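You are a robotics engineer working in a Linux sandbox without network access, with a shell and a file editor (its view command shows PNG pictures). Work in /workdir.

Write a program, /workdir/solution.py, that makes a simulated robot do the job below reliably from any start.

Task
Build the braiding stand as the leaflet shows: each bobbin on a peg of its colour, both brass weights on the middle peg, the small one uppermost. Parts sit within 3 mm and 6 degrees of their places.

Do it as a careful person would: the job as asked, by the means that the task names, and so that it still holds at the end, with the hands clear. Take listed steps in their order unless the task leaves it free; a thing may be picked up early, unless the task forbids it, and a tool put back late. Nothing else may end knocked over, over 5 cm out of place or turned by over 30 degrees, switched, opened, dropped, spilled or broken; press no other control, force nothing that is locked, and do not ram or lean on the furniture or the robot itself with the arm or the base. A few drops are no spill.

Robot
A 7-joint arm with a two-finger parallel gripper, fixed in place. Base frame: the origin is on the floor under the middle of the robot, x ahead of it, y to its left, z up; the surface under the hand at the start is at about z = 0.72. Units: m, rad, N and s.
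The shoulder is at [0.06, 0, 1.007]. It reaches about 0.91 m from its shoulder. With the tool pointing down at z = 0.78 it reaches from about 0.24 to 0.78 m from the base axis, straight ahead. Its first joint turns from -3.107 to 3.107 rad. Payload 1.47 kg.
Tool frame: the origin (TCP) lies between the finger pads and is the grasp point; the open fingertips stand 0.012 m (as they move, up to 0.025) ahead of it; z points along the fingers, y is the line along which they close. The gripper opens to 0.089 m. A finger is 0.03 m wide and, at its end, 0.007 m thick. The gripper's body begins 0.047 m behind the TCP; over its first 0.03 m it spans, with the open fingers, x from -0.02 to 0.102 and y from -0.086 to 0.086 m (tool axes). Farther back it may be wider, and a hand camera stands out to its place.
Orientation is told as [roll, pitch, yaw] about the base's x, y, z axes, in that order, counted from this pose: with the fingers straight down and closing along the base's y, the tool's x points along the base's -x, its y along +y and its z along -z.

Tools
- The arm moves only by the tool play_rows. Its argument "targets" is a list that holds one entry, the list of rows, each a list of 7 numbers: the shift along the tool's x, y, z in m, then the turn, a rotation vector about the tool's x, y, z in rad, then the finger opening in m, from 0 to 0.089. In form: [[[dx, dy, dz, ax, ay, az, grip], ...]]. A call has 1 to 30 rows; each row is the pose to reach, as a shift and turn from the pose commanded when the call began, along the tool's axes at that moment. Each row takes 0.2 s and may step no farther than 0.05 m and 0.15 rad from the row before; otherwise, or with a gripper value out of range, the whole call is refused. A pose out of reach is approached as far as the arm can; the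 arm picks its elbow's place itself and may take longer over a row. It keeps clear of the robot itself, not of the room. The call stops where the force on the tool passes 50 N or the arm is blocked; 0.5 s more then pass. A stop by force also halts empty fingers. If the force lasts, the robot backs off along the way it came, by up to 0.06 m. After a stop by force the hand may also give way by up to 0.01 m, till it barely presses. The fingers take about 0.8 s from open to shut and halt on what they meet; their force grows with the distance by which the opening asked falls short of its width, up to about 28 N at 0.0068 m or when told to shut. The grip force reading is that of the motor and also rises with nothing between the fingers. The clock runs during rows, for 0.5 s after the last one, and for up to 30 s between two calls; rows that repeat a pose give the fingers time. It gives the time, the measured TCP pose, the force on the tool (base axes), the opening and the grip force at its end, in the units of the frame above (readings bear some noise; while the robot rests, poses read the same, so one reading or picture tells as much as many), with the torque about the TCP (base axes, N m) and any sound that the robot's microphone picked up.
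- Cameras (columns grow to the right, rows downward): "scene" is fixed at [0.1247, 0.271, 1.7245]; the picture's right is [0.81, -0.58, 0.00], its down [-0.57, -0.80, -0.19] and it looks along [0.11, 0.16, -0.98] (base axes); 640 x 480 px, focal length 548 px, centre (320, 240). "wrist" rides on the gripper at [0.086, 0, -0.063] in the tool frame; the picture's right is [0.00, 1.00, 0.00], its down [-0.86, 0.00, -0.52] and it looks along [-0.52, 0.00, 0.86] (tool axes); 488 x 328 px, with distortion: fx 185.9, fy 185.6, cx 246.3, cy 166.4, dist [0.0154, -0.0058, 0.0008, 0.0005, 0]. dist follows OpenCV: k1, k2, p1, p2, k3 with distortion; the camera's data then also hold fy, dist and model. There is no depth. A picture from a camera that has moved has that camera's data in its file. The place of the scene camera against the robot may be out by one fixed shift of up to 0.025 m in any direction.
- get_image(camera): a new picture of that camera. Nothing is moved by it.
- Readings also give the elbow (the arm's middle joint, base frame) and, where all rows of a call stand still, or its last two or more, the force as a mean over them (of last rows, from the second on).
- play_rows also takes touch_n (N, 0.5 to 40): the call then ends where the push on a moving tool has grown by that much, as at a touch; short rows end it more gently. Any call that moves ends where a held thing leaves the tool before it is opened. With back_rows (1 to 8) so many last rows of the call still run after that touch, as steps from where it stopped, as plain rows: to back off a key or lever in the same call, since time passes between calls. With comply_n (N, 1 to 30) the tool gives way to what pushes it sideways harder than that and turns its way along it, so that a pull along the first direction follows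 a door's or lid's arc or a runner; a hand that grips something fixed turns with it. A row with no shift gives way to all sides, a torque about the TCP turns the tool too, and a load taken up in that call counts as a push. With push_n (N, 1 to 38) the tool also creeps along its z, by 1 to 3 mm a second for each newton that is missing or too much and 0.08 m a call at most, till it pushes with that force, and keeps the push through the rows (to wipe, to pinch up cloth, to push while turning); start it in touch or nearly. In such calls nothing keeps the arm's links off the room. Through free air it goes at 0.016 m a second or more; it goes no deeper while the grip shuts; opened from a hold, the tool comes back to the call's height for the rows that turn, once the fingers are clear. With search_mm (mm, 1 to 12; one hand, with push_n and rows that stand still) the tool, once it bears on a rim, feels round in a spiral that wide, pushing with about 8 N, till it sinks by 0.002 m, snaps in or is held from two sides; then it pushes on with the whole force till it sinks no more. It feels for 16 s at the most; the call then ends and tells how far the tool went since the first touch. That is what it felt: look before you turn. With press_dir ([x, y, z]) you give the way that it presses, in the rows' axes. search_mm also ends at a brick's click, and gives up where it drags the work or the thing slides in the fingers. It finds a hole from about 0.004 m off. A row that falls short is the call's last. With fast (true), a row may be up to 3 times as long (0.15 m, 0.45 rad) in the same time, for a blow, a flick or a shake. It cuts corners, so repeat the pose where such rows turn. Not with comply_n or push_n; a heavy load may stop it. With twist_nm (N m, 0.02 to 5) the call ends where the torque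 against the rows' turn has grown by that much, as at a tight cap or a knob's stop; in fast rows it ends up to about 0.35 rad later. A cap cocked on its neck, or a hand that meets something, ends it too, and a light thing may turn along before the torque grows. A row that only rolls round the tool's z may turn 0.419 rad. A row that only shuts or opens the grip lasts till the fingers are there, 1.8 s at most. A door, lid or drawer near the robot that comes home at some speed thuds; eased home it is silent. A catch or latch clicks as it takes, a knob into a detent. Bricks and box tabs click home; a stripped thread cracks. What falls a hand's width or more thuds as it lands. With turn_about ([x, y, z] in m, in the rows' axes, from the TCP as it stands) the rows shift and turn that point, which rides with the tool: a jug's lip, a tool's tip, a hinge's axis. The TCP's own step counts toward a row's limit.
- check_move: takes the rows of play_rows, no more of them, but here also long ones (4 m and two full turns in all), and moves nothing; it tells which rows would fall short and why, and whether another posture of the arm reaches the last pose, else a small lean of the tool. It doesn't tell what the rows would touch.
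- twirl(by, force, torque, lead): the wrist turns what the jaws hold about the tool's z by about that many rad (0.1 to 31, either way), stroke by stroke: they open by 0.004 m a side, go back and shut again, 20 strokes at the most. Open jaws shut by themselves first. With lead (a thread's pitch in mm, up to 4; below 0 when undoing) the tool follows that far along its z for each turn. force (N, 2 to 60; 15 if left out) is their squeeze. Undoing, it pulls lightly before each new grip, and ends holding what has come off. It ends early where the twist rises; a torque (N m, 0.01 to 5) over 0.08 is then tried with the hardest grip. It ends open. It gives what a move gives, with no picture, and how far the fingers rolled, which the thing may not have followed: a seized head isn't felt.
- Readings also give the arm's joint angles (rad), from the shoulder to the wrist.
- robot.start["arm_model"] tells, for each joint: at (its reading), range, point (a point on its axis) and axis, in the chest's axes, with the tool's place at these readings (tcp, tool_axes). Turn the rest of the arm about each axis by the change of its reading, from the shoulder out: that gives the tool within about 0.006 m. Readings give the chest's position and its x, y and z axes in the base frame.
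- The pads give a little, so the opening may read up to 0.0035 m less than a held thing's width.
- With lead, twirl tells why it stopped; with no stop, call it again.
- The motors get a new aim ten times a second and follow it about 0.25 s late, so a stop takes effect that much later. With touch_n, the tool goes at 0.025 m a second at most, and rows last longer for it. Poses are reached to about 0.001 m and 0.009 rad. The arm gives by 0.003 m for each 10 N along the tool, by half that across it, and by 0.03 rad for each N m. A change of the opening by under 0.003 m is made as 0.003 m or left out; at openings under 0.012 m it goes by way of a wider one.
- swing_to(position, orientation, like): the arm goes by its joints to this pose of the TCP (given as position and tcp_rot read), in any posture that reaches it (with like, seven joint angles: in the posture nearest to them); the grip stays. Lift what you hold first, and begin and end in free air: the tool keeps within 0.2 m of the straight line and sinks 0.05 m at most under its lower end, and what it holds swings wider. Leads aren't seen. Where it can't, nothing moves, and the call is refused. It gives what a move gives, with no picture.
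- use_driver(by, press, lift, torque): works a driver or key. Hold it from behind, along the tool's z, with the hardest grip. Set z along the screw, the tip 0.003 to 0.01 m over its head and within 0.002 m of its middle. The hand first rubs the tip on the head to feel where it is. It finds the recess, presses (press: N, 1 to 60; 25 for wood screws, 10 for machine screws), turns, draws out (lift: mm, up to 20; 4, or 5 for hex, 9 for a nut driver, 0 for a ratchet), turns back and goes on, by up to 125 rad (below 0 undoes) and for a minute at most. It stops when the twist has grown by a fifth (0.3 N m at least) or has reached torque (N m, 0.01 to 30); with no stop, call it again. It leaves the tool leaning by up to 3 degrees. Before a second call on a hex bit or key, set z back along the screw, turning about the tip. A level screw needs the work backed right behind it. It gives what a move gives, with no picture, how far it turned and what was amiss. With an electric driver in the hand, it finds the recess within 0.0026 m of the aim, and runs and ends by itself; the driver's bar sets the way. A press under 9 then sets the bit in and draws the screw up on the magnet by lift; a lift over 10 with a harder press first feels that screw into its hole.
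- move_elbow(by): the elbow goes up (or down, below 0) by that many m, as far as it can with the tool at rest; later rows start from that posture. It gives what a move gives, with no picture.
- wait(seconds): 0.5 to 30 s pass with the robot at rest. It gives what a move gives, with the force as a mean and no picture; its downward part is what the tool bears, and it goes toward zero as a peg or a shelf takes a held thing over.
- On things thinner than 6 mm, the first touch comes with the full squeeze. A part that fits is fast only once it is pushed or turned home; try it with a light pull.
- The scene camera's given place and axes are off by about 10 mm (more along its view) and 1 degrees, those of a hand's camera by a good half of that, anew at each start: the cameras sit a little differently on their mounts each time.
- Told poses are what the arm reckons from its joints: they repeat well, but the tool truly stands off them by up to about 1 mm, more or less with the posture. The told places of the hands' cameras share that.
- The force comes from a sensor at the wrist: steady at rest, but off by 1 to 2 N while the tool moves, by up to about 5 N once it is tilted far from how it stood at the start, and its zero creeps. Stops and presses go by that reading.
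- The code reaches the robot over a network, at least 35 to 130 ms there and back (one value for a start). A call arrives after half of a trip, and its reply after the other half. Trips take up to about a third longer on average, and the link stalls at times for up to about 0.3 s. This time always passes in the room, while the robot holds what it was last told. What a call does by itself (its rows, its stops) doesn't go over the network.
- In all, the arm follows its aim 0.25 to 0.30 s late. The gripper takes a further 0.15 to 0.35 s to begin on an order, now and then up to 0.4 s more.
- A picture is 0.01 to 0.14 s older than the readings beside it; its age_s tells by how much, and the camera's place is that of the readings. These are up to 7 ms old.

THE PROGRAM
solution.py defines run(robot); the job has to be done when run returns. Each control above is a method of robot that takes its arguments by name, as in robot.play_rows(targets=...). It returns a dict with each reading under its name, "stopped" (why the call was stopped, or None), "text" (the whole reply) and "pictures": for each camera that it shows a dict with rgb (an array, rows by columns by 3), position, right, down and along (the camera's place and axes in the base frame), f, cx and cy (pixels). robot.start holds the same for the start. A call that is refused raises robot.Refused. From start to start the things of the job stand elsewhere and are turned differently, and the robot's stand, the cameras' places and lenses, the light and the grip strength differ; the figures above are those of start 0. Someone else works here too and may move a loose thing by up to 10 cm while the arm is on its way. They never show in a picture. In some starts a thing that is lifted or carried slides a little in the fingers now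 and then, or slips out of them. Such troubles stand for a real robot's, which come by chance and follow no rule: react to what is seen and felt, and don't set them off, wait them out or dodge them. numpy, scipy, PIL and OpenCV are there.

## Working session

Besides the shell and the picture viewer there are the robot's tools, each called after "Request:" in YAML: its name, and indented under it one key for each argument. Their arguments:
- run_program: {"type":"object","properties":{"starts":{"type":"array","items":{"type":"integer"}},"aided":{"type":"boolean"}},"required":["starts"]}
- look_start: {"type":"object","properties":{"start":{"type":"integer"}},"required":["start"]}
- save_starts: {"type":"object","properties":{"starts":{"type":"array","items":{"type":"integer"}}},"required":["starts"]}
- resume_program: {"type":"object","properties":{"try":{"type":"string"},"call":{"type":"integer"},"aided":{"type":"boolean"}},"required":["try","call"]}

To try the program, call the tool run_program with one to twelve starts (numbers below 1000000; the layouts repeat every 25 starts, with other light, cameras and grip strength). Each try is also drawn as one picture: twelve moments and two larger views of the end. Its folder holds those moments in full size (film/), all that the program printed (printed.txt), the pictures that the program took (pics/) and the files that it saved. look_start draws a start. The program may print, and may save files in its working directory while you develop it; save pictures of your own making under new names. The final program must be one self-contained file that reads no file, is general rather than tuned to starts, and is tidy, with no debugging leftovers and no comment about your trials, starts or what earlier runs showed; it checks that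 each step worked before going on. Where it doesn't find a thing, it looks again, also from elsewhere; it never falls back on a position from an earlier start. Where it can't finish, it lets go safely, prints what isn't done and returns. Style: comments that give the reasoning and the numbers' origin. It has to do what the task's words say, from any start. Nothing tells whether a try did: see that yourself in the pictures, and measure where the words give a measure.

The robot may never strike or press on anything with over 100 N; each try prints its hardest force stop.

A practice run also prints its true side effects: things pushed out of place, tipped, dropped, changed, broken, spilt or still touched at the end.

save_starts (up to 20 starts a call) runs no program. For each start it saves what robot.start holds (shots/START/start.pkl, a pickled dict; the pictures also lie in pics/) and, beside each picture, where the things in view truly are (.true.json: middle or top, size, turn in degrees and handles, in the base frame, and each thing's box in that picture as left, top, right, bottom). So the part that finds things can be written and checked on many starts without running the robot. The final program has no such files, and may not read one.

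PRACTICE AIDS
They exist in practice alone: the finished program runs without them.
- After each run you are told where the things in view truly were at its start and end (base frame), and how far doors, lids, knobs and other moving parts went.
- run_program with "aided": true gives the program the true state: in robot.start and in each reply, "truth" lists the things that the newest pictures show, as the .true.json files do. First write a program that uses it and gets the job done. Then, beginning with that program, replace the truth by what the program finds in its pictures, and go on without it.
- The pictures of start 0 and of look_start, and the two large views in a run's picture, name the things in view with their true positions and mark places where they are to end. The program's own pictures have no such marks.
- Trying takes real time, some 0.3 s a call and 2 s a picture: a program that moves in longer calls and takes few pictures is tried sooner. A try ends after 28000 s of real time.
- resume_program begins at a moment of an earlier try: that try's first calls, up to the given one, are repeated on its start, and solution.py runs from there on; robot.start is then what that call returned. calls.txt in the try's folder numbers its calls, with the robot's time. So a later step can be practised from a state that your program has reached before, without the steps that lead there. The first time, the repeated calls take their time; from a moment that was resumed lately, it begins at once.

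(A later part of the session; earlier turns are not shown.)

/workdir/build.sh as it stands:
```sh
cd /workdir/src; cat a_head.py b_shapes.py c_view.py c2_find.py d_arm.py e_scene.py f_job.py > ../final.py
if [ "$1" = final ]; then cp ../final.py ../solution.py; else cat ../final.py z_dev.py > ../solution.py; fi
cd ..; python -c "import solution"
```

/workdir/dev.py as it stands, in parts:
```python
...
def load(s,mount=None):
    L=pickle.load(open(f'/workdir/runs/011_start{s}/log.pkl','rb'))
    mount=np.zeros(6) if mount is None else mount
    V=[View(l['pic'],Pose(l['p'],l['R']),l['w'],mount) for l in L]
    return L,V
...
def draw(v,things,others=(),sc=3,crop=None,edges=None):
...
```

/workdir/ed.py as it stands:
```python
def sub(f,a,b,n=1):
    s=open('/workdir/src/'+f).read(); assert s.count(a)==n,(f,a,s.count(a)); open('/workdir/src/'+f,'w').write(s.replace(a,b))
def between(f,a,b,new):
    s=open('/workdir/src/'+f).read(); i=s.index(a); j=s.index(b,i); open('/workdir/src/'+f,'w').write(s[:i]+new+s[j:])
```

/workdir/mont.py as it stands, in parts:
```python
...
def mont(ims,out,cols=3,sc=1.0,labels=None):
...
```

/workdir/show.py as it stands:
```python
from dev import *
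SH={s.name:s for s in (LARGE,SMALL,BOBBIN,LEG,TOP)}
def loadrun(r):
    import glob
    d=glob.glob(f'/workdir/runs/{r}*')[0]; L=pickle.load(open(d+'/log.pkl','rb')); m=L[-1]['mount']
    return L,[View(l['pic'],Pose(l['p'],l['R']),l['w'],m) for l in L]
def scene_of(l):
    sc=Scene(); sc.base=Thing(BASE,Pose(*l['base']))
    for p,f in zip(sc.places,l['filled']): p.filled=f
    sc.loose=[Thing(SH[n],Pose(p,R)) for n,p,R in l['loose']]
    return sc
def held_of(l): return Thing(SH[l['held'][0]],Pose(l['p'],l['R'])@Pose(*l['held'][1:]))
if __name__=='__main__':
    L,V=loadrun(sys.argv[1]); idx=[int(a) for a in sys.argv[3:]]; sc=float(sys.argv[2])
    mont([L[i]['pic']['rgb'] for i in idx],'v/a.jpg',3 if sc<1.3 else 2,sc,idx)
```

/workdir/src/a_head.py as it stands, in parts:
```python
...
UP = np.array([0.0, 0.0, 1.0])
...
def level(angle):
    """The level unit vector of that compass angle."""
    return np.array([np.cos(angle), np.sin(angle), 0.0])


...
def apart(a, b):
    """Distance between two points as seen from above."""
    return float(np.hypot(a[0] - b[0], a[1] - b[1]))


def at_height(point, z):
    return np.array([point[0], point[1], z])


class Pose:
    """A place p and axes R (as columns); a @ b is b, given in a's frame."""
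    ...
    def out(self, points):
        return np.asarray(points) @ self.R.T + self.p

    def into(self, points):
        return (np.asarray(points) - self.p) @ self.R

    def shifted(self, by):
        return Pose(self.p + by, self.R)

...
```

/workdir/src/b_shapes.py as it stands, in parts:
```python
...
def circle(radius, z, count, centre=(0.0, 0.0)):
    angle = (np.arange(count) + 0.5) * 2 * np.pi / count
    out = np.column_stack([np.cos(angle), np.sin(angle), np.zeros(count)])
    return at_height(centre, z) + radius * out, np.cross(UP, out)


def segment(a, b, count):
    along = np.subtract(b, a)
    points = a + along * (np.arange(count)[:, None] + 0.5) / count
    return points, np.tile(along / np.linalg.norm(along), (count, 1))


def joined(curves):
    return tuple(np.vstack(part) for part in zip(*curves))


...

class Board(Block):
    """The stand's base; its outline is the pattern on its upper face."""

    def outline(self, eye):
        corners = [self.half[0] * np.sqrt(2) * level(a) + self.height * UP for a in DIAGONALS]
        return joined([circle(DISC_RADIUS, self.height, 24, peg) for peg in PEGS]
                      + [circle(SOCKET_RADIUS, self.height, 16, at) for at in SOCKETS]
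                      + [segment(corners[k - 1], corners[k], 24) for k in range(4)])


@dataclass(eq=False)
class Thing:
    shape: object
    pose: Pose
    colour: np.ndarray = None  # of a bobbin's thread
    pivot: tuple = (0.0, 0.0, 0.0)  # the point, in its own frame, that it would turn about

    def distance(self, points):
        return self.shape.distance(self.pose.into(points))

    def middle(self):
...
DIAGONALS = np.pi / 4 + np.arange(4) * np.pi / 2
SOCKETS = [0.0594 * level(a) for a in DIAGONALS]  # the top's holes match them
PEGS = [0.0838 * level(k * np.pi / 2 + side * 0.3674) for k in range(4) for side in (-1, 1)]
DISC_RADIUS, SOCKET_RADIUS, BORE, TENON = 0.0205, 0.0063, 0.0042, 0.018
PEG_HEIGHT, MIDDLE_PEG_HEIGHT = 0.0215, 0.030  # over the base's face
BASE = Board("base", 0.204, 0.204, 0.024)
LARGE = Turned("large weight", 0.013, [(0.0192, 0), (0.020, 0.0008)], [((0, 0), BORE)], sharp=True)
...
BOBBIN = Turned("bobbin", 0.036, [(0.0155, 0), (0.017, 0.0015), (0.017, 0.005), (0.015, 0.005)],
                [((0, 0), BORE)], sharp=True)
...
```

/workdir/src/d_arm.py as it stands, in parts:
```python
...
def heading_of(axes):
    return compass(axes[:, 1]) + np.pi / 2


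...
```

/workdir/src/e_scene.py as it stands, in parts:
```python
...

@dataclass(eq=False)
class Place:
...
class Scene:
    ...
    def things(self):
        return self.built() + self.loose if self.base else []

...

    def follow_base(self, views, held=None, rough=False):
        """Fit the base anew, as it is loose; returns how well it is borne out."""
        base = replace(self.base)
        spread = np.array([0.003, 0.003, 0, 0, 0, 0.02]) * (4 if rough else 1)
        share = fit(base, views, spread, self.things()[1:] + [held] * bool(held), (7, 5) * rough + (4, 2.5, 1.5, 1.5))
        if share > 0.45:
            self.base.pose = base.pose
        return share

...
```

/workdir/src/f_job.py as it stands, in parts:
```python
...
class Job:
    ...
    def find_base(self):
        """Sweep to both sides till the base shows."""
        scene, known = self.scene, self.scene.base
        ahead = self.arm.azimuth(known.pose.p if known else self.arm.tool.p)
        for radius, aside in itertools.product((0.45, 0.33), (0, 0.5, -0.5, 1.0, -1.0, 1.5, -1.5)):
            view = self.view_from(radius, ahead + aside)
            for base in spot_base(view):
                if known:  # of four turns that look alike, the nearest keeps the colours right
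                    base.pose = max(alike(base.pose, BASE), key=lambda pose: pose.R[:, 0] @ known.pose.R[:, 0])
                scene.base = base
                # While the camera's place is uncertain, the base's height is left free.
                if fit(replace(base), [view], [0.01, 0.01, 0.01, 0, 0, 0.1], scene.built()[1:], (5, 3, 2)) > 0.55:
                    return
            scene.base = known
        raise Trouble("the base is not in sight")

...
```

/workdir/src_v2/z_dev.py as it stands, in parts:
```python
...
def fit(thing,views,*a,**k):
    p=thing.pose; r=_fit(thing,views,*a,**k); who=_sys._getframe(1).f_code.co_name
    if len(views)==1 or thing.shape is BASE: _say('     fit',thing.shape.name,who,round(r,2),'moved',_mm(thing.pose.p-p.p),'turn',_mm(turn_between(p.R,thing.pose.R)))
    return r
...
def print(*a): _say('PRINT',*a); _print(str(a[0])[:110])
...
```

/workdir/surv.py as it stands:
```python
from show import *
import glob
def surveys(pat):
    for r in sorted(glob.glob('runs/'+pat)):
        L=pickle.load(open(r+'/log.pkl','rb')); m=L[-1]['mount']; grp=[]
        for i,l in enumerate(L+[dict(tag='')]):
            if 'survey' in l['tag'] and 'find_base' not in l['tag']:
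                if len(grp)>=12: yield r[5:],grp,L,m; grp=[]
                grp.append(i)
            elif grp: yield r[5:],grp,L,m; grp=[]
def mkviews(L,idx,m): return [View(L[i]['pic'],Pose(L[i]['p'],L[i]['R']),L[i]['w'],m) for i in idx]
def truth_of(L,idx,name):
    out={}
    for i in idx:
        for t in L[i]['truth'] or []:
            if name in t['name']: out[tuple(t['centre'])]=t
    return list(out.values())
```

Request:
run_program:
  starts: [10,11,21,22,23,33,39,50]
  aided: true

```text
start 10: the program ran to its end; ended at 458 s after 290 calls; force stops 0; side effects: none; picture: runs/017_start10/film.png
truly, at the start (base frame, m): braiding stand base middle [0.435, 0.415, 0.747], turned 50.0 degrees; large counterweight middle [0.239, 0.327, 0.726], turned 116.0 degrees; small counterweight middle [0.415, 0.218, 0.726], turned 155.0 degrees; red braiding bobbin middle [0.625, 0.341, 0.738], turned 155.0 degrees; red braiding bobbin middle [0.52, 0.243, 0.738], turned 160.0 degrees; yellow braiding bobbin middle [0.59, 0.289, 0.738], turned 75.0 degrees; yellow braiding bobbin middle [0.619, 0.188, 0.738], turned 84.0 degrees; blue braiding bobbin middle [0.682, 0.287, 0.738], turned 176.0 degrees; blue braiding bobbin middle [0.748, 0.31, 0.738], turned 6.0 degrees; green braiding bobbin middle [0.539, 0.136, 0.738], turned 50.0 degrees; green braiding bobbin middle [0.507, 0.074, 0.738], turned 50.0 degrees; braiding stand leg middle [0.293, 0.63, 0.821], turned -48.0 degrees; braiding stand leg middle [0.338, 0.67, 0.821], turned -48.0 degrees; braiding stand leg middle [0.339, 0.58, 0.821], turned -48.0 degrees; braiding stand leg middle [0.383, 0.62, 0.821], turned -48.0 degrees; braiding stand top middle [0.154, 0.513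, 0.738], turned -51.0 degrees
truly, at the end (base frame, m): braiding stand base middle [0.435, 0.415, 0.747], turned 50.0 degrees; red braiding bobbin middle [0.475, 0.342, 0.762], turned 124.0 degrees; red braiding bobbin middle [0.514, 0.388, 0.762], turned 150.0 degrees; yellow braiding bobbin middle [0.463, 0.494, 0.762], turned 105.0 degrees; yellow braiding bobbin middle [0.508, 0.455, 0.762], turned -157.0 degrees; blue braiding bobbin middle [0.395, 0.488, 0.762], turned -134.0 degrees; blue braiding bobbin middle [0.356, 0.443, 0.762], turned 76.0 degrees; green braiding bobbin middle [0.362, 0.375, 0.762], turned 79.0 degrees; green braiding bobbin middle [0.408, 0.336, 0.762], turned 59.0 degrees; braiding stand leg middle [0.376, 0.41, 0.819], turned -69.0 degrees; braiding stand leg middle [0.43, 0.474, 0.819], turned -74.0 degrees; braiding stand leg middle [0.44, 0.356, 0.819], turned -68.0 degrees; braiding stand leg middle [0.494, 0.42, 0.819], turned -79.0 degrees; braiding stand top middle [0.435, 0.415, 0.903], turned -130.0 degrees; leg block middle [0.338, 0.625, 0.733], turned -48.0 degrees; rest block middle [0.206, 0.432, 0.727], turned -51.0 degrees
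The stand is built.

start 11: the program ran to its end; ended at 1068 s after 565 calls; force stops 0; side effects: none; picture: runs/017_start11/film.png
truly, at the start (base frame, m): braiding stand base middle [0.463, 0.36, 0.747], turned -129.0 degrees; large counterweight middle [0.673, 0.249, 0.726], turned 85.0 degrees; small counterweight middle [0.348, 0.232, 0.726], turned -130.0 degrees; red braiding bobbin middle [0.704, 0.322, 0.738], turned -30.0 degrees; red braiding bobbin middle [0.615, 0.031, 0.738], turned 63.0 degrees; yellow braiding bobbin middle [0.477, 0.01, 0.738], turned 165.0 degrees; yellow braiding bobbin middle [0.769, 0.183, 0.738], turned 4.0 degrees; blue braiding bobbin middle [0.453, 0.096, 0.738], turned 84.0 degrees; blue braiding bobbin middle [0.492, 0.164, 0.738], turned 23.0 degrees; green braiding bobbin middle [0.559, 0.238, 0.738], turned -112.0 degrees; green braiding bobbin middle [0.696, 0.109, 0.738], turned 40.0 degrees; braiding stand leg middle [0.297, 0.62, 0.821], turned -53.0 degrees; braiding stand leg middle [0.345, 0.655, 0.821], turned -53.0 degrees; braiding stand leg middle [0.338, 0.565, 0.821], turned -53.0 degrees; braiding stand leg middle [0.386, 0.601, 0.821], turned -53.0 degrees; braiding stand top middle [0.233, 0.468, 0.743], turned 48.0 degrees
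truly, at the end (base frame, m): braiding stand base middle [0.463, 0.36, 0.747], turned -129.0 degrees; large counterweight middle [0.464, 0.36, 0.75], turned 85.0 degrees; small counterweight middle [0.464, 0.361, 0.763], turned -36.0 degrees; red braiding bobbin middle [0.384, 0.386, 0.762], turned 30.0 degrees; red braiding bobbin middle [0.422, 0.433, 0.762], turned 114.0 degrees; yellow braiding bobbin middle [0.39, 0.319, 0.762], turned -5.0 degrees; blue braiding bobbin middle [0.505, 0.287, 0.762], turned 144.0 degrees; blue braiding bobbin middle [0.543, 0.334, 0.762], turned 15.0 degrees; green braiding bobbin middle [0.536, 0.402, 0.762], turned -102.0 degrees; green braiding bobbin middle [0.49, 0.44, 0.762], turned 79.0 degrees; braiding stand leg middle [0.404, 0.355, 0.819], turned -73.0 degrees; braiding stand leg middle [0.346, 0.655, 0.821], turned -52.0 degrees; braiding stand leg middle [0.523, 0.366, 0.819], turned -73.0 degrees; braiding stand top middle [0.233, 0.468, 0.743], turned 48.0 degrees; leg block middle [0.342, 0.61, 0.733], turned -53.0 degrees; swift peg middle [0.121, 0.758, 0.783], turned -45.0 degrees
Looking again: the base is not where it was
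Looking again: the base is not where it was
Looking again: the base is not where it was
Looking again: the base is not where it was
Looking again: the base is not where it was
Looking again: the base is not where it was
Looking again: the base is not where it was
Looking again: the base is not where it was
Looking again: the base is not where it was
Not fitted: 1 x leg, 1 x top

start 21: the program ran to its end; ended at 527 s after 302 calls; force stops 0; side effects: none; picture: runs/017_start21/film.png
truly, at the start (base frame, m): braiding stand base middle [0.338, 0.465, 0.747], turned 59.0 degrees; large counterweight middle [0.12, 0.396, 0.726], turned -96.0 degrees; small counterweight middle [0.391, 0.286, 0.726], turned -22.0 degrees; red braiding bobbin middle [0.453, 0.267, 0.738], turned 34.0 degrees; red braiding bobbin middle [0.426, 0.209, 0.738], turned 143.0 degrees; yellow braiding bobbin middle [0.54, 0.235, 0.738], turned 102.0 degrees; yellow braiding bobbin middle [0.636, 0.396, 0.738], turned 18.0 degrees; blue braiding bobbin middle [0.477, 0.375, 0.738], turned 21.0 degrees; blue braiding bobbin middle [0.559, 0.348, 0.738], turned 116.0 degrees; green braiding bobbin middle [0.492, 0.097, 0.738], turned -172.0 degrees; green braiding bobbin middle [0.615, 0.318, 0.738], turned -87.0 degrees; braiding stand leg middle [0.219, 0.717, 0.821], turned -58.0 degrees; braiding stand leg middle [0.27, 0.749, 0.821], turned -58.0 degrees; braiding stand leg middle [0.256, 0.66, 0.821], turned -58.0 degrees; braiding stand leg middle [0.306, 0.692, 0.821], turned -58.0 degrees; braiding stand top middle [0.088, 0.614, 0.74], turned 151.0 degrees
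truly, at the end (base frame, m): braiding stand base middle [0.338, 0.465, 0.747], turned 59.0 degrees; red braiding bobbin middle [0.389, 0.399, 0.762], turned 113.0 degrees; yellow braiding bobbin middle [0.404, 0.516, 0.762], turned -129.0 degrees; yellow braiding bobbin middle [0.352, 0.548, 0.762], turned 17.0 degrees; blue braiding bobbin middle [0.286, 0.531, 0.762], turned 60.0 degrees; blue braiding bobbin middle [0.255, 0.479, 0.762], turned -146.0 degrees; green braiding bobbin middle [0.323, 0.383, 0.762], turned -113.0 degrees; green braiding bobbin middle [0.272, 0.414, 0.762], turned -57.0 degrees; braiding stand leg middle [0.395, 0.479, 0.819], turned -68.0 degrees; braiding stand leg middle [0.323, 0.523, 0.819], turned -68.0 degrees; braiding stand leg middle [0.352, 0.408, 0.819], turned -68.0 degrees; braiding stand leg middle [0.28, 0.451, 0.819], turned -68.0 degrees; braiding stand top middle [0.337, 0.465, 0.903], turned 59.0 degrees; rest block middle [0.131, 0.563, 0.727], turned -63.0 degrees; leg block middle [0.263, 0.705, 0.733], turned -58.0 degrees; leaflet middle [0.594, 0.653, 0.853], turned -43.0 degrees
Looking again: the large weight is not where it was
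The stand is built.

start 22: the program ran to its end; ended at 862 s after 442 calls; force stops 0; side effects: none; picture: runs/017_start22/film.png
truly, at the start (base frame, m): braiding stand base middle [0.412, 0.318, 0.747], turned -42.0 degrees; large counterweight middle [0.275, 0.23, 0.726], turned 163.0 degrees; small counterweight middle [0.574, 0.357, 0.726], turned -26.0 degrees; red braiding bobbin middle [0.534, 0.202, 0.738], turned -122.0 degrees; red braiding bobbin middle [0.669, 0.188, 0.738], turned 146.0 degrees; yellow braiding bobbin middle [0.615, 0.297, 0.738], turned 140.0 degrees; yellow braiding bobbin middle [0.494, 0.16, 0.738], turned -162.0 degrees; blue braiding bobbin middle [0.733, 0.139, 0.738], turned -15.0 degrees; blue braiding bobbin middle [0.645, 0.131, 0.738], turned -169.0 degrees; green braiding bobbin middle [0.631, 0.051, 0.738], turned -171.0 degrees; green braiding bobbin middle [0.453, 0.063, 0.738], turned -66.0 degrees; braiding stand leg middle [0.283, 0.547, 0.821], turned -49.0 degrees; braiding stand leg middle [0.328, 0.586, 0.821], turned -49.0 degrees; braiding stand leg middle [0.327, 0.496, 0.821], turned -49.0 degrees; braiding stand leg middle [0.373, 0.535, 0.821], turned -49.0 degrees; braiding stand top middle [0.157, 0.422, 0.743], turned -146.0 degrees
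truly, at the end (base frame, m): braiding stand base middle [0.412, 0.318, 0.747], turned -42.0 degrees; red braiding bobbin middle [0.381, 0.24, 0.762], turned 146.0 degrees; red braiding bobbin middle [0.337, 0.28, 0.762], turned -156.0 degrees; yellow braiding bobbin middle [0.449, 0.244, 0.762], turned 121.0 degrees; yellow braiding bobbin middle [0.49, 0.288, 0.762], turned -130.0 degrees; blue braiding bobbin middle [0.442, 0.396, 0.762], turned 2.0 degrees; blue braiding bobbin middle [0.486, 0.356, 0.762], turned 119.0 degrees; green braiding bobbin middle [0.375, 0.393, 0.762], turned -123.0 degrees; green braiding bobbin middle [0.334, 0.348, 0.762], turned 56.0 degrees; braiding stand leg middle [0.353, 0.315, 0.819], turned -74.0 degrees; braiding stand leg middle [0.409, 0.377, 0.819], turned -73.0 degrees; braiding stand leg middle [0.415, 0.259, 0.819], turned -71.0 degrees; braiding stand leg middle [0.471, 0.321, 0.819], turned -63.0 degrees; braiding stand top middle [0.412, 0.318, 0.903], turned 138.0 degrees; leg block middle [0.328, 0.541, 0.733], turned -49.0 degrees; rest block middle [0.182, 0.43, 0.727], turned -33.0 degrees
Looking again: stopped in row 3: the held thing left the tool
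Looking again: stopped in row 4: the held thing left the tool
Looking again: stopped in row 10: the held thing left the tool
Looking again: stopped in row 4: the held thing left the tool
Looking again: stopped in row 1: the held thing left the tool
The stand is built.

start 23: the program ran to its end; ended at 448 s after 272 calls; force stops 0; side effects: none; picture: runs/017_start23/film.png
truly, at the start (base frame, m): braiding stand base middle [0.301, 0.412, 0.747], turned -45.0 degrees; large counterweight middle [0.37, 0.157, 0.726], turned 171.0 degrees; small counterweight middle [0.398, 0.566, 0.726], turned 13.0 degrees; red braiding bobbin middle [0.431, 0.092, 0.738], turned 42.0 degrees; red braiding bobbin middle [0.422, 0.205, 0.738], turned 78.0 degrees; yellow braiding bobbin middle [0.587, 0.181, 0.738], turned 163.0 degrees; yellow braiding bobbin middle [0.521, 0.202, 0.738], turned 78.0 degrees; blue braiding bobbin middle [0.48, 0.315, 0.738], turned -126.0 degrees; blue braiding bobbin middle [0.353, 0.249, 0.738], turned -46.0 degrees; green braiding bobbin middle [0.29, 0.2, 0.738], turned 146.0 degrees; green braiding bobbin middle [0.558, 0.33, 0.738], turned 87.0 degrees; braiding stand leg middle [0.147, 0.661, 0.821], turned -50.0 degrees; braiding stand leg middle [0.193, 0.7, 0.821], turned -50.0 degrees; braiding stand leg middle [0.191, 0.609, 0.821], turned -50.0 degrees; braiding stand leg middle [0.237, 0.648, 0.821], turned -50.0 degrees; braiding stand top middle [0.012, 0.517, 0.743], turned 96.0 degrees
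truly, at the end (base frame, m): braiding stand base middle [0.301, 0.412, 0.747], turned -45.0 degrees; red braiding bobbin middle [0.267, 0.336, 0.762], turned 46.0 degrees; red braiding bobbin middle [0.224, 0.378, 0.762], turned -146.0 degrees; yellow braiding bobbin middle [0.335, 0.336, 0.762], turned -77.0 degrees; yellow braiding bobbin middle [0.377, 0.379, 0.762], turned 111.0 degrees; blue braiding bobbin middle [0.335, 0.489, 0.762], turned -101.0 degrees; blue braiding bobbin middle [0.378, 0.446, 0.762], turned -81.0 degrees; green braiding bobbin middle [0.267, 0.489, 0.762], turned 61.0 degrees; green braiding bobbin middle [0.225, 0.446, 0.762], turned -158.0 degrees; braiding stand leg middle [0.242, 0.412, 0.819], turned -85.0 degrees; braiding stand leg middle [0.301, 0.472, 0.819], turned -85.0 degrees; braiding stand leg middle [0.301, 0.353, 0.819], turned -75.0 degrees; braiding stand leg middle [0.361, 0.413, 0.819], turned -65.0 degrees; braiding stand top middle [0.301, 0.413, 0.903], turned 45.0 degrees; leg block middle [0.192, 0.655, 0.733], turned -50.0 degrees; rest block middle [0.045, 0.519, 0.727], turned -41.0 degrees
The stand is built.

start 33: the program ran to its end; ended at 543 s after 322 calls; force stops 0; side effects: none; picture: runs/017_start33/film.png
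truly, at the start (base frame, m): braiding stand base middle [0.377, 0.361, 0.747], turned -45.0 degrees; large counterweight middle [0.222, 0.285, 0.726], turned -75.0 degrees; small counterweight middle [0.434, 0.095, 0.726], turned -39.0 degrees; red braiding bobbin middle [0.49, 0.16, 0.738], turned 43.0 degrees; red braiding bobbin middle [0.286, 0.21, 0.738], turned -95.0 degrees; yellow braiding bobbin middle [0.635, 0.273, 0.738], turned -113.0 degrees; yellow braiding bobbin middle [0.486, 0.462, 0.738], turned 7.0 degrees; blue braiding bobbin middle [0.366, 0.146, 0.738], turned 143.0 degrees; blue braiding bobbin middle [0.474, 0.256, 0.738], turned 167.0 degrees; green braiding bobbin middle [0.569, 0.228, 0.738], turned 170.0 degrees; green braiding bobbin middle [0.529, 0.303, 0.738], turned 90.0 degrees; braiding stand leg middle [0.197, 0.64, 0.821], turned -52.0 degrees; braiding stand leg middle [0.244, 0.677, 0.821], turned -52.0 degrees; braiding stand leg middle [0.239, 0.587, 0.821], turned -52.0 degrees; braiding stand leg middle [0.286, 0.624, 0.821], turned -52.0 degrees; braiding stand top middle [0.1, 0.464, 0.741], turned 145.0 degrees
truly, at the end (base frame, m): braiding stand base middle [0.377, 0.361, 0.747], turned -45.0 degrees; red braiding bobbin middle [0.301, 0.327, 0.762], turned -174.0 degrees; red braiding bobbin middle [0.343, 0.284, 0.762], turned 130.0 degrees; yellow braiding bobbin middle [0.41, 0.284, 0.762], turned -128.0 degrees; yellow braiding bobbin middle [0.453, 0.327, 0.762], turned 1.0 degrees; blue braiding bobbin middle [0.454, 0.395, 0.762], turned 178.0 degrees; blue braiding bobbin middle [0.411, 0.437, 0.762], turned 62.0 degrees; green braiding bobbin middle [0.343, 0.437, 0.762], turned -154.0 degrees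; green braiding bobbin middle [0.301, 0.394, 0.762], turned 136.0 degrees; braiding stand leg middle [0.318, 0.361, 0.819], turned -87.0 degrees; braiding stand leg middle [0.377, 0.42, 0.819], turned -77.0 degrees; braiding stand leg middle [0.377, 0.302, 0.819], turned -77.0 degrees; braiding stand leg middle [0.436, 0.361, 0.819], turned -77.0 degrees; braiding stand top middle [0.377, 0.361, 0.903], turned 135.0 degrees; rest block middle [0.124, 0.409, 0.727], turned -47.0 degrees; leaflet middle [0.561, 0.632, 0.853], turned -51.0 degrees
Looking again: the bobbin is not where it was
The stand is built.

start 39: the program ran to its end; ended at 473 s after 299 calls; force stops 0; side effects: none; picture: runs/017_start39/film.png
truly, at the start (base frame, m): braiding stand base middle [0.367, 0.368, 0.747], turned -49.0 degrees; large counterweight middle [0.192, 0.286, 0.726], turned 111.0 degrees; small counterweight middle [0.455, 0.23, 0.726], turned 85.0 degrees; red braiding bobbin middle [0.434, 0.146, 0.738], turned 171.0 degrees; red braiding bobbin middle [0.327, 0.178, 0.738], turned -148.0 degrees; yellow braiding bobbin middle [0.643, 0.118, 0.738], turned -92.0 degrees; yellow braiding bobbin middle [0.491, 0.474, 0.738], turned 83.0 degrees; blue braiding bobbin middle [0.595, 0.345, 0.738], turned -136.0 degrees; blue braiding bobbin middle [0.529, 0.241, 0.738], turned 11.0 degrees; green braiding bobbin middle [0.549, 0.048, 0.738], turned 116.0 degrees; green braiding bobbin middle [0.511, -0.025, 0.738], turned -1.0 degrees; braiding stand leg middle [0.261, 0.575, 0.821], turned -48.0 degrees; braiding stand leg middle [0.305, 0.616, 0.821], turned -48.0 degrees; braiding stand leg middle [0.306, 0.525, 0.821], turned -48.0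 degrees; braiding stand leg middle [0.351, 0.565, 0.821], turned -48.0 degrees; braiding stand top middle [0.148, 0.511, 0.743], turned -136.0 degrees
truly, at the end (base frame, m): braiding stand base middle [0.367, 0.368, 0.747], turned -49.0 degrees; red braiding bobbin middle [0.288, 0.339, 0.762], turned -59.0 degrees; red braiding bobbin middle [0.328, 0.294, 0.762], turned 84.0 degrees; yellow braiding bobbin middle [0.44, 0.329, 0.762], turned -52.0 degrees; yellow braiding bobbin middle [0.395, 0.289, 0.762], turned 54.0 degrees; blue braiding bobbin middle [0.405, 0.441, 0.762], turned -166.0 degrees; blue braiding bobbin middle [0.445, 0.396, 0.762], turned 122.0 degrees; green braiding bobbin middle [0.338, 0.446, 0.762], turned 87.0 degrees; braiding stand leg middle [0.308, 0.372, 0.819], turned -77.0 degrees; braiding stand leg middle [0.371, 0.427, 0.819], turned -77.0 degrees; braiding stand leg middle [0.363, 0.308, 0.819], turned -67.0 degrees; braiding stand leg middle [0.426, 0.364, 0.819], turned -77.0 degrees; braiding stand top middle [0.367, 0.368, 0.903], turned 131.0 degrees; leg block middle [0.306, 0.57, 0.733], turned -48.0 degrees; rest block middle [0.16, 0.479, 0.727], turned -46.0 degrees; leaflet middle [0.606, 0.591, 0.853], turned -44.0 degrees
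The stand is built.

start 50: the program ran to its end; ended at 787 s after 409 calls; force stops 0; side effects: none; picture: runs/017_start50/film.png
truly, at the start (base frame, m): braiding stand base middle [0.282, 0.475, 0.747], turned -45.0 degrees; large counterweight middle [0.132, 0.376, 0.726], turned -17.0 degrees; small counterweight middle [0.361, 0.153, 0.726], turned -127.0 degrees; red braiding bobbin middle [0.407, 0.225, 0.738], turned 155.0 degrees; red braiding bobbin middle [0.561, 0.367, 0.738], turned -135.0 degrees; yellow braiding bobbin middle [0.586, 0.294, 0.738], turned -27.0 degrees; yellow braiding bobbin middle [0.215, 0.298, 0.738], turned -57.0 degrees; blue braiding bobbin middle [0.501, 0.318, 0.738], turned 89.0 degrees; blue braiding bobbin middle [0.264, 0.22, 0.738], turned 33.0 degrees; green braiding bobbin middle [0.503, 0.428, 0.738], turned 48.0 degrees; green braiding bobbin middle [0.39, 0.319, 0.738], turned -133.0 degrees; braiding stand leg middle [0.138, 0.65, 0.821], turned -20.0 degrees; braiding stand leg middle [0.158, 0.707, 0.821], turned -20.0 degrees; braiding stand leg middle [0.202, 0.627, 0.821], turned -20.0 degrees; braiding stand leg middle [0.222, 0.684, 0.821], turned -20.0 degrees; braiding stand top middle [0.017, 0.564, 0.743], turned -31.0 degrees
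truly, at the end (base frame, m): braiding stand base middle [0.282, 0.475, 0.747], turned -45.0 degrees; red braiding bobbin middle [0.206, 0.44, 0.762], turned -70.0 degrees; red braiding bobbin middle [0.249, 0.398, 0.762], turned 110.0 degrees; yellow braiding bobbin middle [0.316, 0.399, 0.762], turned 69.0 degrees; blue braiding bobbin middle [0.315, 0.551, 0.762], turned 44.0 degrees; blue braiding bobbin middle [0.358, 0.509, 0.762], turned 148.0 degrees; green braiding bobbin middle [0.206, 0.508, 0.762], turned 54.0 degrees; green braiding bobbin middle [0.248, 0.551, 0.762], turned -178.0 degrees; braiding stand leg middle [0.223, 0.474, 0.819], turned -54.0 degrees; braiding stand leg middle [0.282, 0.534, 0.819], turned -54.0 degrees; braiding stand leg middle [0.282, 0.415, 0.819], turned -44.0 degrees; braiding stand leg middle [0.341, 0.475, 0.819], turned -54.0 degrees; braiding stand top middle [0.282, 0.475, 0.903], turned -135.0 degrees; leg block middle [0.18, 0.667, 0.733], turned -20.0 degrees; rest block middle [0.017, 0.564, 0.727], turned -31.0 degrees; leaflet middle [0.548, 0.65, 0.853], turned -43.0 degrees
Looking again: stopped in row 5: the held thing left the tool
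Looking again: stopped in row 8: the held thing left the tool
Looking again: stopped in row 4: the held thing left the tool
Looking again: stopped in row 4: the held thing left the tool
The stand is built.
```

```bash
cd /workdir; grep -B7 "base is not" runs/017_start11/dev.txt | grep -E "PIC|fit base|fit leg" | awk '{printf "%s ", ($3=="PIC"? "\n"$4 : $3" "$5)}' | cut -c1-100; echo; grep -h "fit base follow_base" runs/01[67]_*/dev.txt | awk '{print $5}' | sort -n | awk '{a[NR]=$1} END{for(i=1;i<=40;i++) printf "%s ",a[i]; print NR}'; grep -E "PICK|PRINT" runs/017_start22/dev.txt runs/017_start50/dev.txt | grep -B1 PRINT | cut -c6-110
```

```text
67 leg 0.94 leg 0.96 leg 0.87 base 0.39 
89 leg 0.9 leg 0.9 leg 0.9 base 0.42 
104 leg 0.9 leg 0.89 leg 0.89 base 0.44 
116 leg 0.8 leg 0.8 leg 0.81 base 0.41 
131 leg 0.88 leg 0.9 leg 0.9 base 0.44 
143 leg 0.81 leg 0.82 leg 0.82 base 0.36 
155 leg 0.85 leg 0.83 leg 0.85 base 0.4 
167 leg 0.86 leg 0.83 leg 0.86 base 0.41 
179 leg 0.87 leg 0.83 leg 0.85 base 0.41 

0.36 0.39 0.4 0.41 0.41 0.41 0.42 0.44 0.44 0.45 0.46 0.46 0.47 0.47 0.47 0.49 0.49 0.5 0.53 0.55 0.55 0.56 0.56 0.56 0.56 0.57 0.57 0.58 0.59 0.59 0.6 0.6 0.6 0.6 0.6 0.6 0.6 0.6 0.6 0.61 673
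017_start22/dev.txt:  41.7 ==== PICK large weight [276.2, 229.8, 720.0] r 0.32
017_start22/dev.txt:  75.1 PRINT Looking again: stopped in row 3: the held thing left the tool

017_start22/dev.txt: 240.8 ==== PICK bobbin [616.9, 297.5, 720.0] r 0.63
017_start22/dev.txt: 252.5 PRINT Looking again: stopped in row 4: the held thing left the tool

017_start22/dev.txt: 429.5 ==== PICK bobbin [495.9, 159.9, 720.0] r 0.46
017_start22/dev.txt: 441.8 PRINT Looking again: stopped in row 10: the held thing left the tool
017_start22/dev.txt: 478.3 ==== PICK bobbin [453.6, 62.3, 720.0] r 0.4
017_start22/dev.txt: 520.2 PRINT Looking again: stopped in row 4: the held thing left the tool

017_start22/dev.txt: 624.0 ==== PICK bobbin [516.9, 152.3, 737.0] r 0.48
017_start22/dev.txt: 640.0 PRINT Looking again: stopped in row 1: the held thing left the tool

017_start22/dev.txt: 831.0 ==== PICK top [158.6, 422.8, 733.6] r 0.43
017_start22/dev.txt: 862.4 PRINT The stand is built.
017_start50/dev.txt:  39.1 ==== PICK large weight [131.4, 376.3, 720.0] r 0.38
017_start50/dev.txt:  69.0 PRINT Looking again: stopped in row 5: the held thing left the tool

017_start50/dev.txt: 180.9 ==== PICK bobbin [562.9, 366.6, 720.0] r 0.62
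017_start50/dev.txt: 193.9 PRINT Looking again: stopped in row 8: the held thing left the tool

017_start50/dev.txt: 438.9 ==== PICK bobbin [522.2, 352.4, 737.0] r 0.58
017_start50/dev.txt: 449.9 PRINT Looking again: stopped in row 4: the held thing left the tool
017_start50/dev.txt: 492.6 ==== PICK bobbin [494.3, 350.8, 737.0] r 0.56
017_start50/dev.txt: 532.0 PRINT Looking again: stopped in row 4: the held thing left the tool

017_start50/dev.txt: 752.9 ==== PICK top [16.9, 564.1, 734.2] r 0.57
017_start50/dev.txt: 786.6 PRINT The stand is built.
```

```bash
cd /workdir && cat > t24.py <<'E'
from surv import *
ims=[];lab=[]
L,V=loadrun('017_start11')
for i in (67,179):
    l=L[i]; sc=scene_of(l); h=held_of(l)
    ims.append(draw(V[i],[sc.base],sc.things()[1:]+[h],sc=2,edges=1.5)[40:,150:826]); lab.append(i)
mont(ims,'v/a.jpg',2,1,lab)
E
python t24.py; grep -h -B6 "left the tool" runs/017_start22/dev.txt runs/017_start50/dev.txt | grep -E "STOP|set_grip" | cut -c1-130
```

```text
  72.7 #28 1 set_grip<pick [269.5, 230.9, 749.7] F [-0.3, -0.3, 0.2] w 39.6 q6 0.39  
  75.1 #30 11 travel<put [269.4, 230.8, 829.3] F [0.0, 0.1, 0.3] w 0.0 q [0.5, -0.4, 0.6, 2.9, -0.4, 0.5, 1.5] STOP stopped in row
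 251.0 #127 1 set_grip<pick [612.6, 297.0, 749.6] F [-0.1, 0.1, -0.1] w 32.8 q6 0.38  
 252.5 #128 4 shift<pick [612.0, 297.5, 794.2] F [-0.2, 0.1, -0.2] w 0.0 q6 0.45 STOP stopped in row 4: the held thing left the to
 438.0 #229 1 set_grip<pick [496.5, 158.7, 748.5] F [-0.3, -0.3, 0.8] w 33.2 q6 0.22  
 441.8 #231 17 travel<put [498.2, 225.8, 839.3] F [-0.5, 0.1, 0.2] w 0.0 q [0.6, 0.1, -0.1, 2.4, -0.1, 0.4, 0.2] STOP stopped in r
 518.7 #258 1 set_grip<pick [454.4, 61.0, 749.0] F [-0.2, -0.1, 0.8] w 33.6 q6 0.27  
 520.2 #259 4 shift<pick [453.6, 61.4, 794.4] F [-0.4, -0.1, 0.3] w 0.0 q6 0.38 STOP stopped in row 4: the held thing left the too
 637.9 #305 1 set_grip<pick<stand_up [510.6, 162.9, 749.7] F [-0.4, 0.3, 0.7] w 33.6 q6 0.71  
 640.0 #307 30 travel<set_down<stand_up [510.5, 162.5, 802.8] F [-0.4, 0.2, 0.4] w 0.0 q [0.1, 0.3, 0.1, 2.1, 0.6, 0.8, 1.0] STOP 
  66.0 #28 1 set_grip<pick [135.9, 373.1, 748.6] F [-0.2, -0.2, 0.2] w 39.9 q6 0.11  
  69.0 #30 23 travel<put [141.7, 379.6, 877.6] F [-0.3, 0.0, 0.4] w 0.0 q [0.2, -0.5, 1.0, 2.6, 1.1, 0.8, -1.7] STOP stopped in ro
 190.3 #89 1 set_grip<pick [561.3, 365.1, 749.3] F [0.2, -0.3, 0.5] w 33.3 q6 0.56  
 193.9 #91 19 travel<put [440.8, 420.5, 840.6] F [0.0, 0.3, 0.5] w 0.0 q [-0.4, 0.9, 1.3, 2.1, -1.0, 0.7, -0.1] STOP stopped in ro
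 448.4 #233 1 set_grip<pick<stand_up [527.7, 375.1, 750.2] F [-0.3, -0.4, 1.0] w 33.6 q6 1.40  
 449.9 #234 4 shift<pick<stand_up [527.5, 375.1, 794.9] F [-0.1, -0.4, 0.3] w 0.0 q6 1.47 STOP stopped in row 4: the held thing le
 530.4 #264 1 set_grip<pick<stand_up [502.7, 372.9, 750.6] F [0.1, -0.4, 0.6] w 33.3 q6 1.37  
 532.0 #265 4 shift<pick<stand_up [502.1, 372.9, 795.5] F [0.0, -0.5, 0.5] w 16.1 q6 1.44 STOP stopped in row 4: the held thing le
```

View /workdir/v/a.jpg

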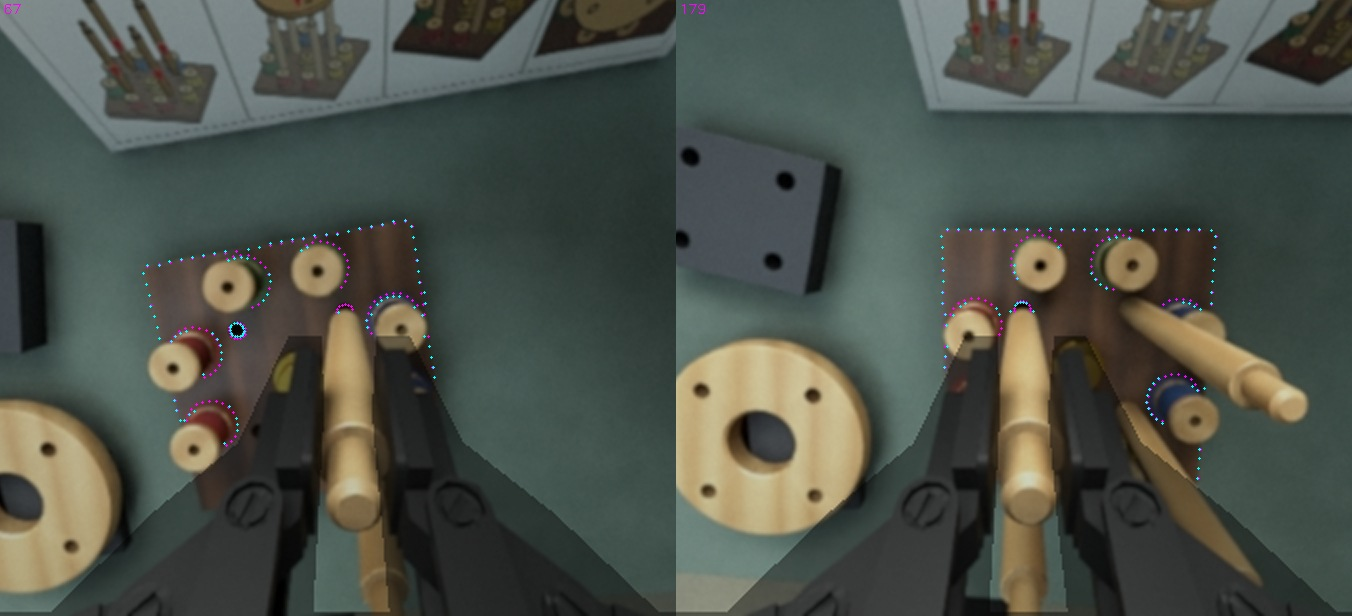

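```bash
cd /workdir && python - <<'E'
from ed import *
between('b_shapes.py','class Board','@dataclass','''class Board(Block):
    """The stand's base; its outline is the pattern on its upper face.

    Of a disc with a bobbin on it, only a faint rim is left: the bobbin's hole stands in for it.
    """

    def __init__(self, bobbins=()):
        super().__init__("base", 0.204, 0.204, 0.024)
        self.bobbins = bobbins

    def outline(self, eye):
        corners = [self.half[0] * np.sqrt(2) * level(a) + self.height * UP for a in DIAGONALS]
        bare = [peg for peg in PEGS if all(apart(peg, at) > BORE for at in self.bobbins)]
        return joined([circle(DISC_RADIUS, self.height, 24, at) for at in bare]
                      + [circle(BORE, self.height + BOBBIN.height, 16, at) for at in self.bobbins]
                      + [circle(SOCKET_RADIUS, self.height, 16, at) for at in SOCKETS]
                      + [segment(corners[k - 1], corners[k], 24) for k in range(4)])


''')
sub('b_shapes.py','BASE = Board("base", 0.204, 0.204, 0.024)','BASE = Board()')
sub('e_scene.py','''    def follow_base(self, views, held=None, rough=False):
        """Fit the base anew, as it is loose; returns how well it is borne out."""
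        base = replace(self.base)
''','''    def pattern(self):
        """A copy of the base that looks as it does by now."""
        return Thing(Board([place.at for place in self.places if place.filled and place.shape is BOBBIN]), self.base.pose)

    def follow_base(self, views, held=None, rough=False):
        """Fit the base anew, as it is loose; returns how well it is borne out."""
        base = self.pattern()
''')
sub('f_job.py','if fit(replace(base), [view]','if fit(scene.pattern(), [view]')
sub('z_dev.py','thing.shape is BASE','thing.shape.name=="base"')
E
cat > t32.py <<'E'
from surv import *
res={}
rng=np.random.default_rng(0)
for r in sorted(glob.glob('runs/01[67]_*')):
    L=pickle.load(open(r+'/log.pkl','rb')); m=L[-1]['mount']
    for i,l in enumerate(L):
        if l['tag'].startswith('look<measure') and l['held'] and sum(l['filled'])>=6 and i%2:
            v=mkviews(L,[i],m)[0]; sc=scene_of(l); h=held_of(l); oth=sc.things()[1:]+[h]; sp=[.003,.003,0,0,0,.02]
            a=replace(sc.base); b=sc.pattern(); s0=fit(a,[v],sp,oth); s1=fit(b,[v],sp,oth)
            c=sc.pattern(); c.pose=c.pose.shifted(rng.uniform(.015,.06)*level(rng.uniform(0,7))); s2=fit(c,[v],sp,oth)
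            if apart(c.pose.p,b.pose.p)<.002: s2=0
            at=a.pose.into(at_height(h.pose.p,.744)); d=b.pose.out(at)-a.pose.out(at); hd=level(heading_of(v.tool.R))
            res.setdefault(h.shape.name,[]).append((s0,s1,s2,d@hd*1e3,d@np.cross(UP,hd)*1e3))
for k,v in res.items():
    v=np.array(v); print(k,len(v),'old',np.sort(v[:,0])[:3].round(2),'new',np.sort(v[:,1])[:5].round(2),'false',np.sort(v[:,2])[-5:].round(2),'diff',v[:,3:].mean(0).round(2),v[:,3:].std(0).round(2),np.abs(v[:,3:]).max(0).round(2))
E
python t32.py
```

```text
bobbin 54 old [0.49 0.72 0.79] new [0.54 0.56 0.7  0.74 0.74] false [0.19 0.21 0.21 0.22 0.24] diff [-0.04 -0.02] [0.09 0.1 ] [0.26 0.35]
leg 62 old [0.36 0.4  0.41] new [0.65 0.65 0.66 0.67 0.68] false [0.28 0.28 0.28 0.33 0.35] diff [ 0.58 -0.01] [1.45 0.13] [5.38 0.37]
top 8 old [0.61 0.68 0.7 ] new [0.75 0.78 0.9  0.9  0.92] false [0.19 0.25 0.28 0.31 0.31] diff [-0.26  0.02] [0.34 0.3 ] [0.91 0.51]
```

```bash
cd /workdir && cat > t32.py <<'E'
from surv import *
ims=[];lab=[]
for r in sorted(glob.glob('runs/01[67]_*')):
    L=pickle.load(open(r+'/log.pkl','rb')); m=L[-1]['mount']; b0=[l for l in L if sum(l['filled'])==2][0]['base']
    for i,l in enumerate(L):
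        if l['tag'].startswith('look<measure') and l['held'] and sum(l['filled'])>=10:
            v=mkviews(L,[i],m)[0]; sc=scene_of(l); h=held_of(l); oth=sc.things()[1:]+[h]; sp=[.003,.003,0,0,0,.02]
            a=replace(sc.base); b=sc.pattern(); s0=fit(a,[v],sp,oth); s1=fit(b,[v],sp,oth)
            at=a.pose.into(at_height(h.pose.p,.744)); d=b.pose.out(at)-a.pose.out(at); hd=level(heading_of(v.tool.R))
            if np.linalg.norm(d)>.0008:
                p0=Pose(*b0).out(at); print(r[5:],i,round(s0,2),round(s1,2),'old',round((a.pose.out(at)-p0)@hd*1e3,1),'new',round((b.pose.out(at)-p0)@hd*1e3,1))
                if np.linalg.norm(d)>.003 and len(ims)<4: ims+=[draw(v,[x],oth,sc=3,edges=1.5)[200:650,400:1050] for x in (a,b)]; lab+=[f'{r[9:]} {i} old','new']
mont(ims,'v/a.jpg',2,1,lab)
E
python t32.py
```

```text
016_start19 91 0.68 0.9 old 0.3 new -0.6
017_start11 67 0.42 0.65 old -1.0 new 0.0
017_start11 89 0.43 0.65 old -3.3 new 0.6
017_start11 101 0.49 0.69 old -3.0 new 0.6
017_start11 102 0.47 0.6 old -2.9 new 0.8
017_start11 103 0.46 0.82 old -3.6 new -0.0
017_start11 104 0.45 0.8 old -3.0 new -0.0
017_start11 116 0.39 0.7 old -3.0 new 0.4
017_start11 128 0.48 0.68 old -3.1 new 0.4
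017_start11 129 0.45 0.67 old -3.3 new 0.3
017_start11 130 0.47 0.69 old -3.2 new 0.2
017_start11 131 0.41 0.75 old -3.0 new 0.3
017_start11 143 0.36 0.66 old -4.3 new 0.5
017_start11 155 0.43 0.71 old -3.5 new 0.2
017_start11 167 0.4 0.69 old -3.8 new 0.4
017_start11 179 0.41 0.75 old -5.0 new 0.4
```

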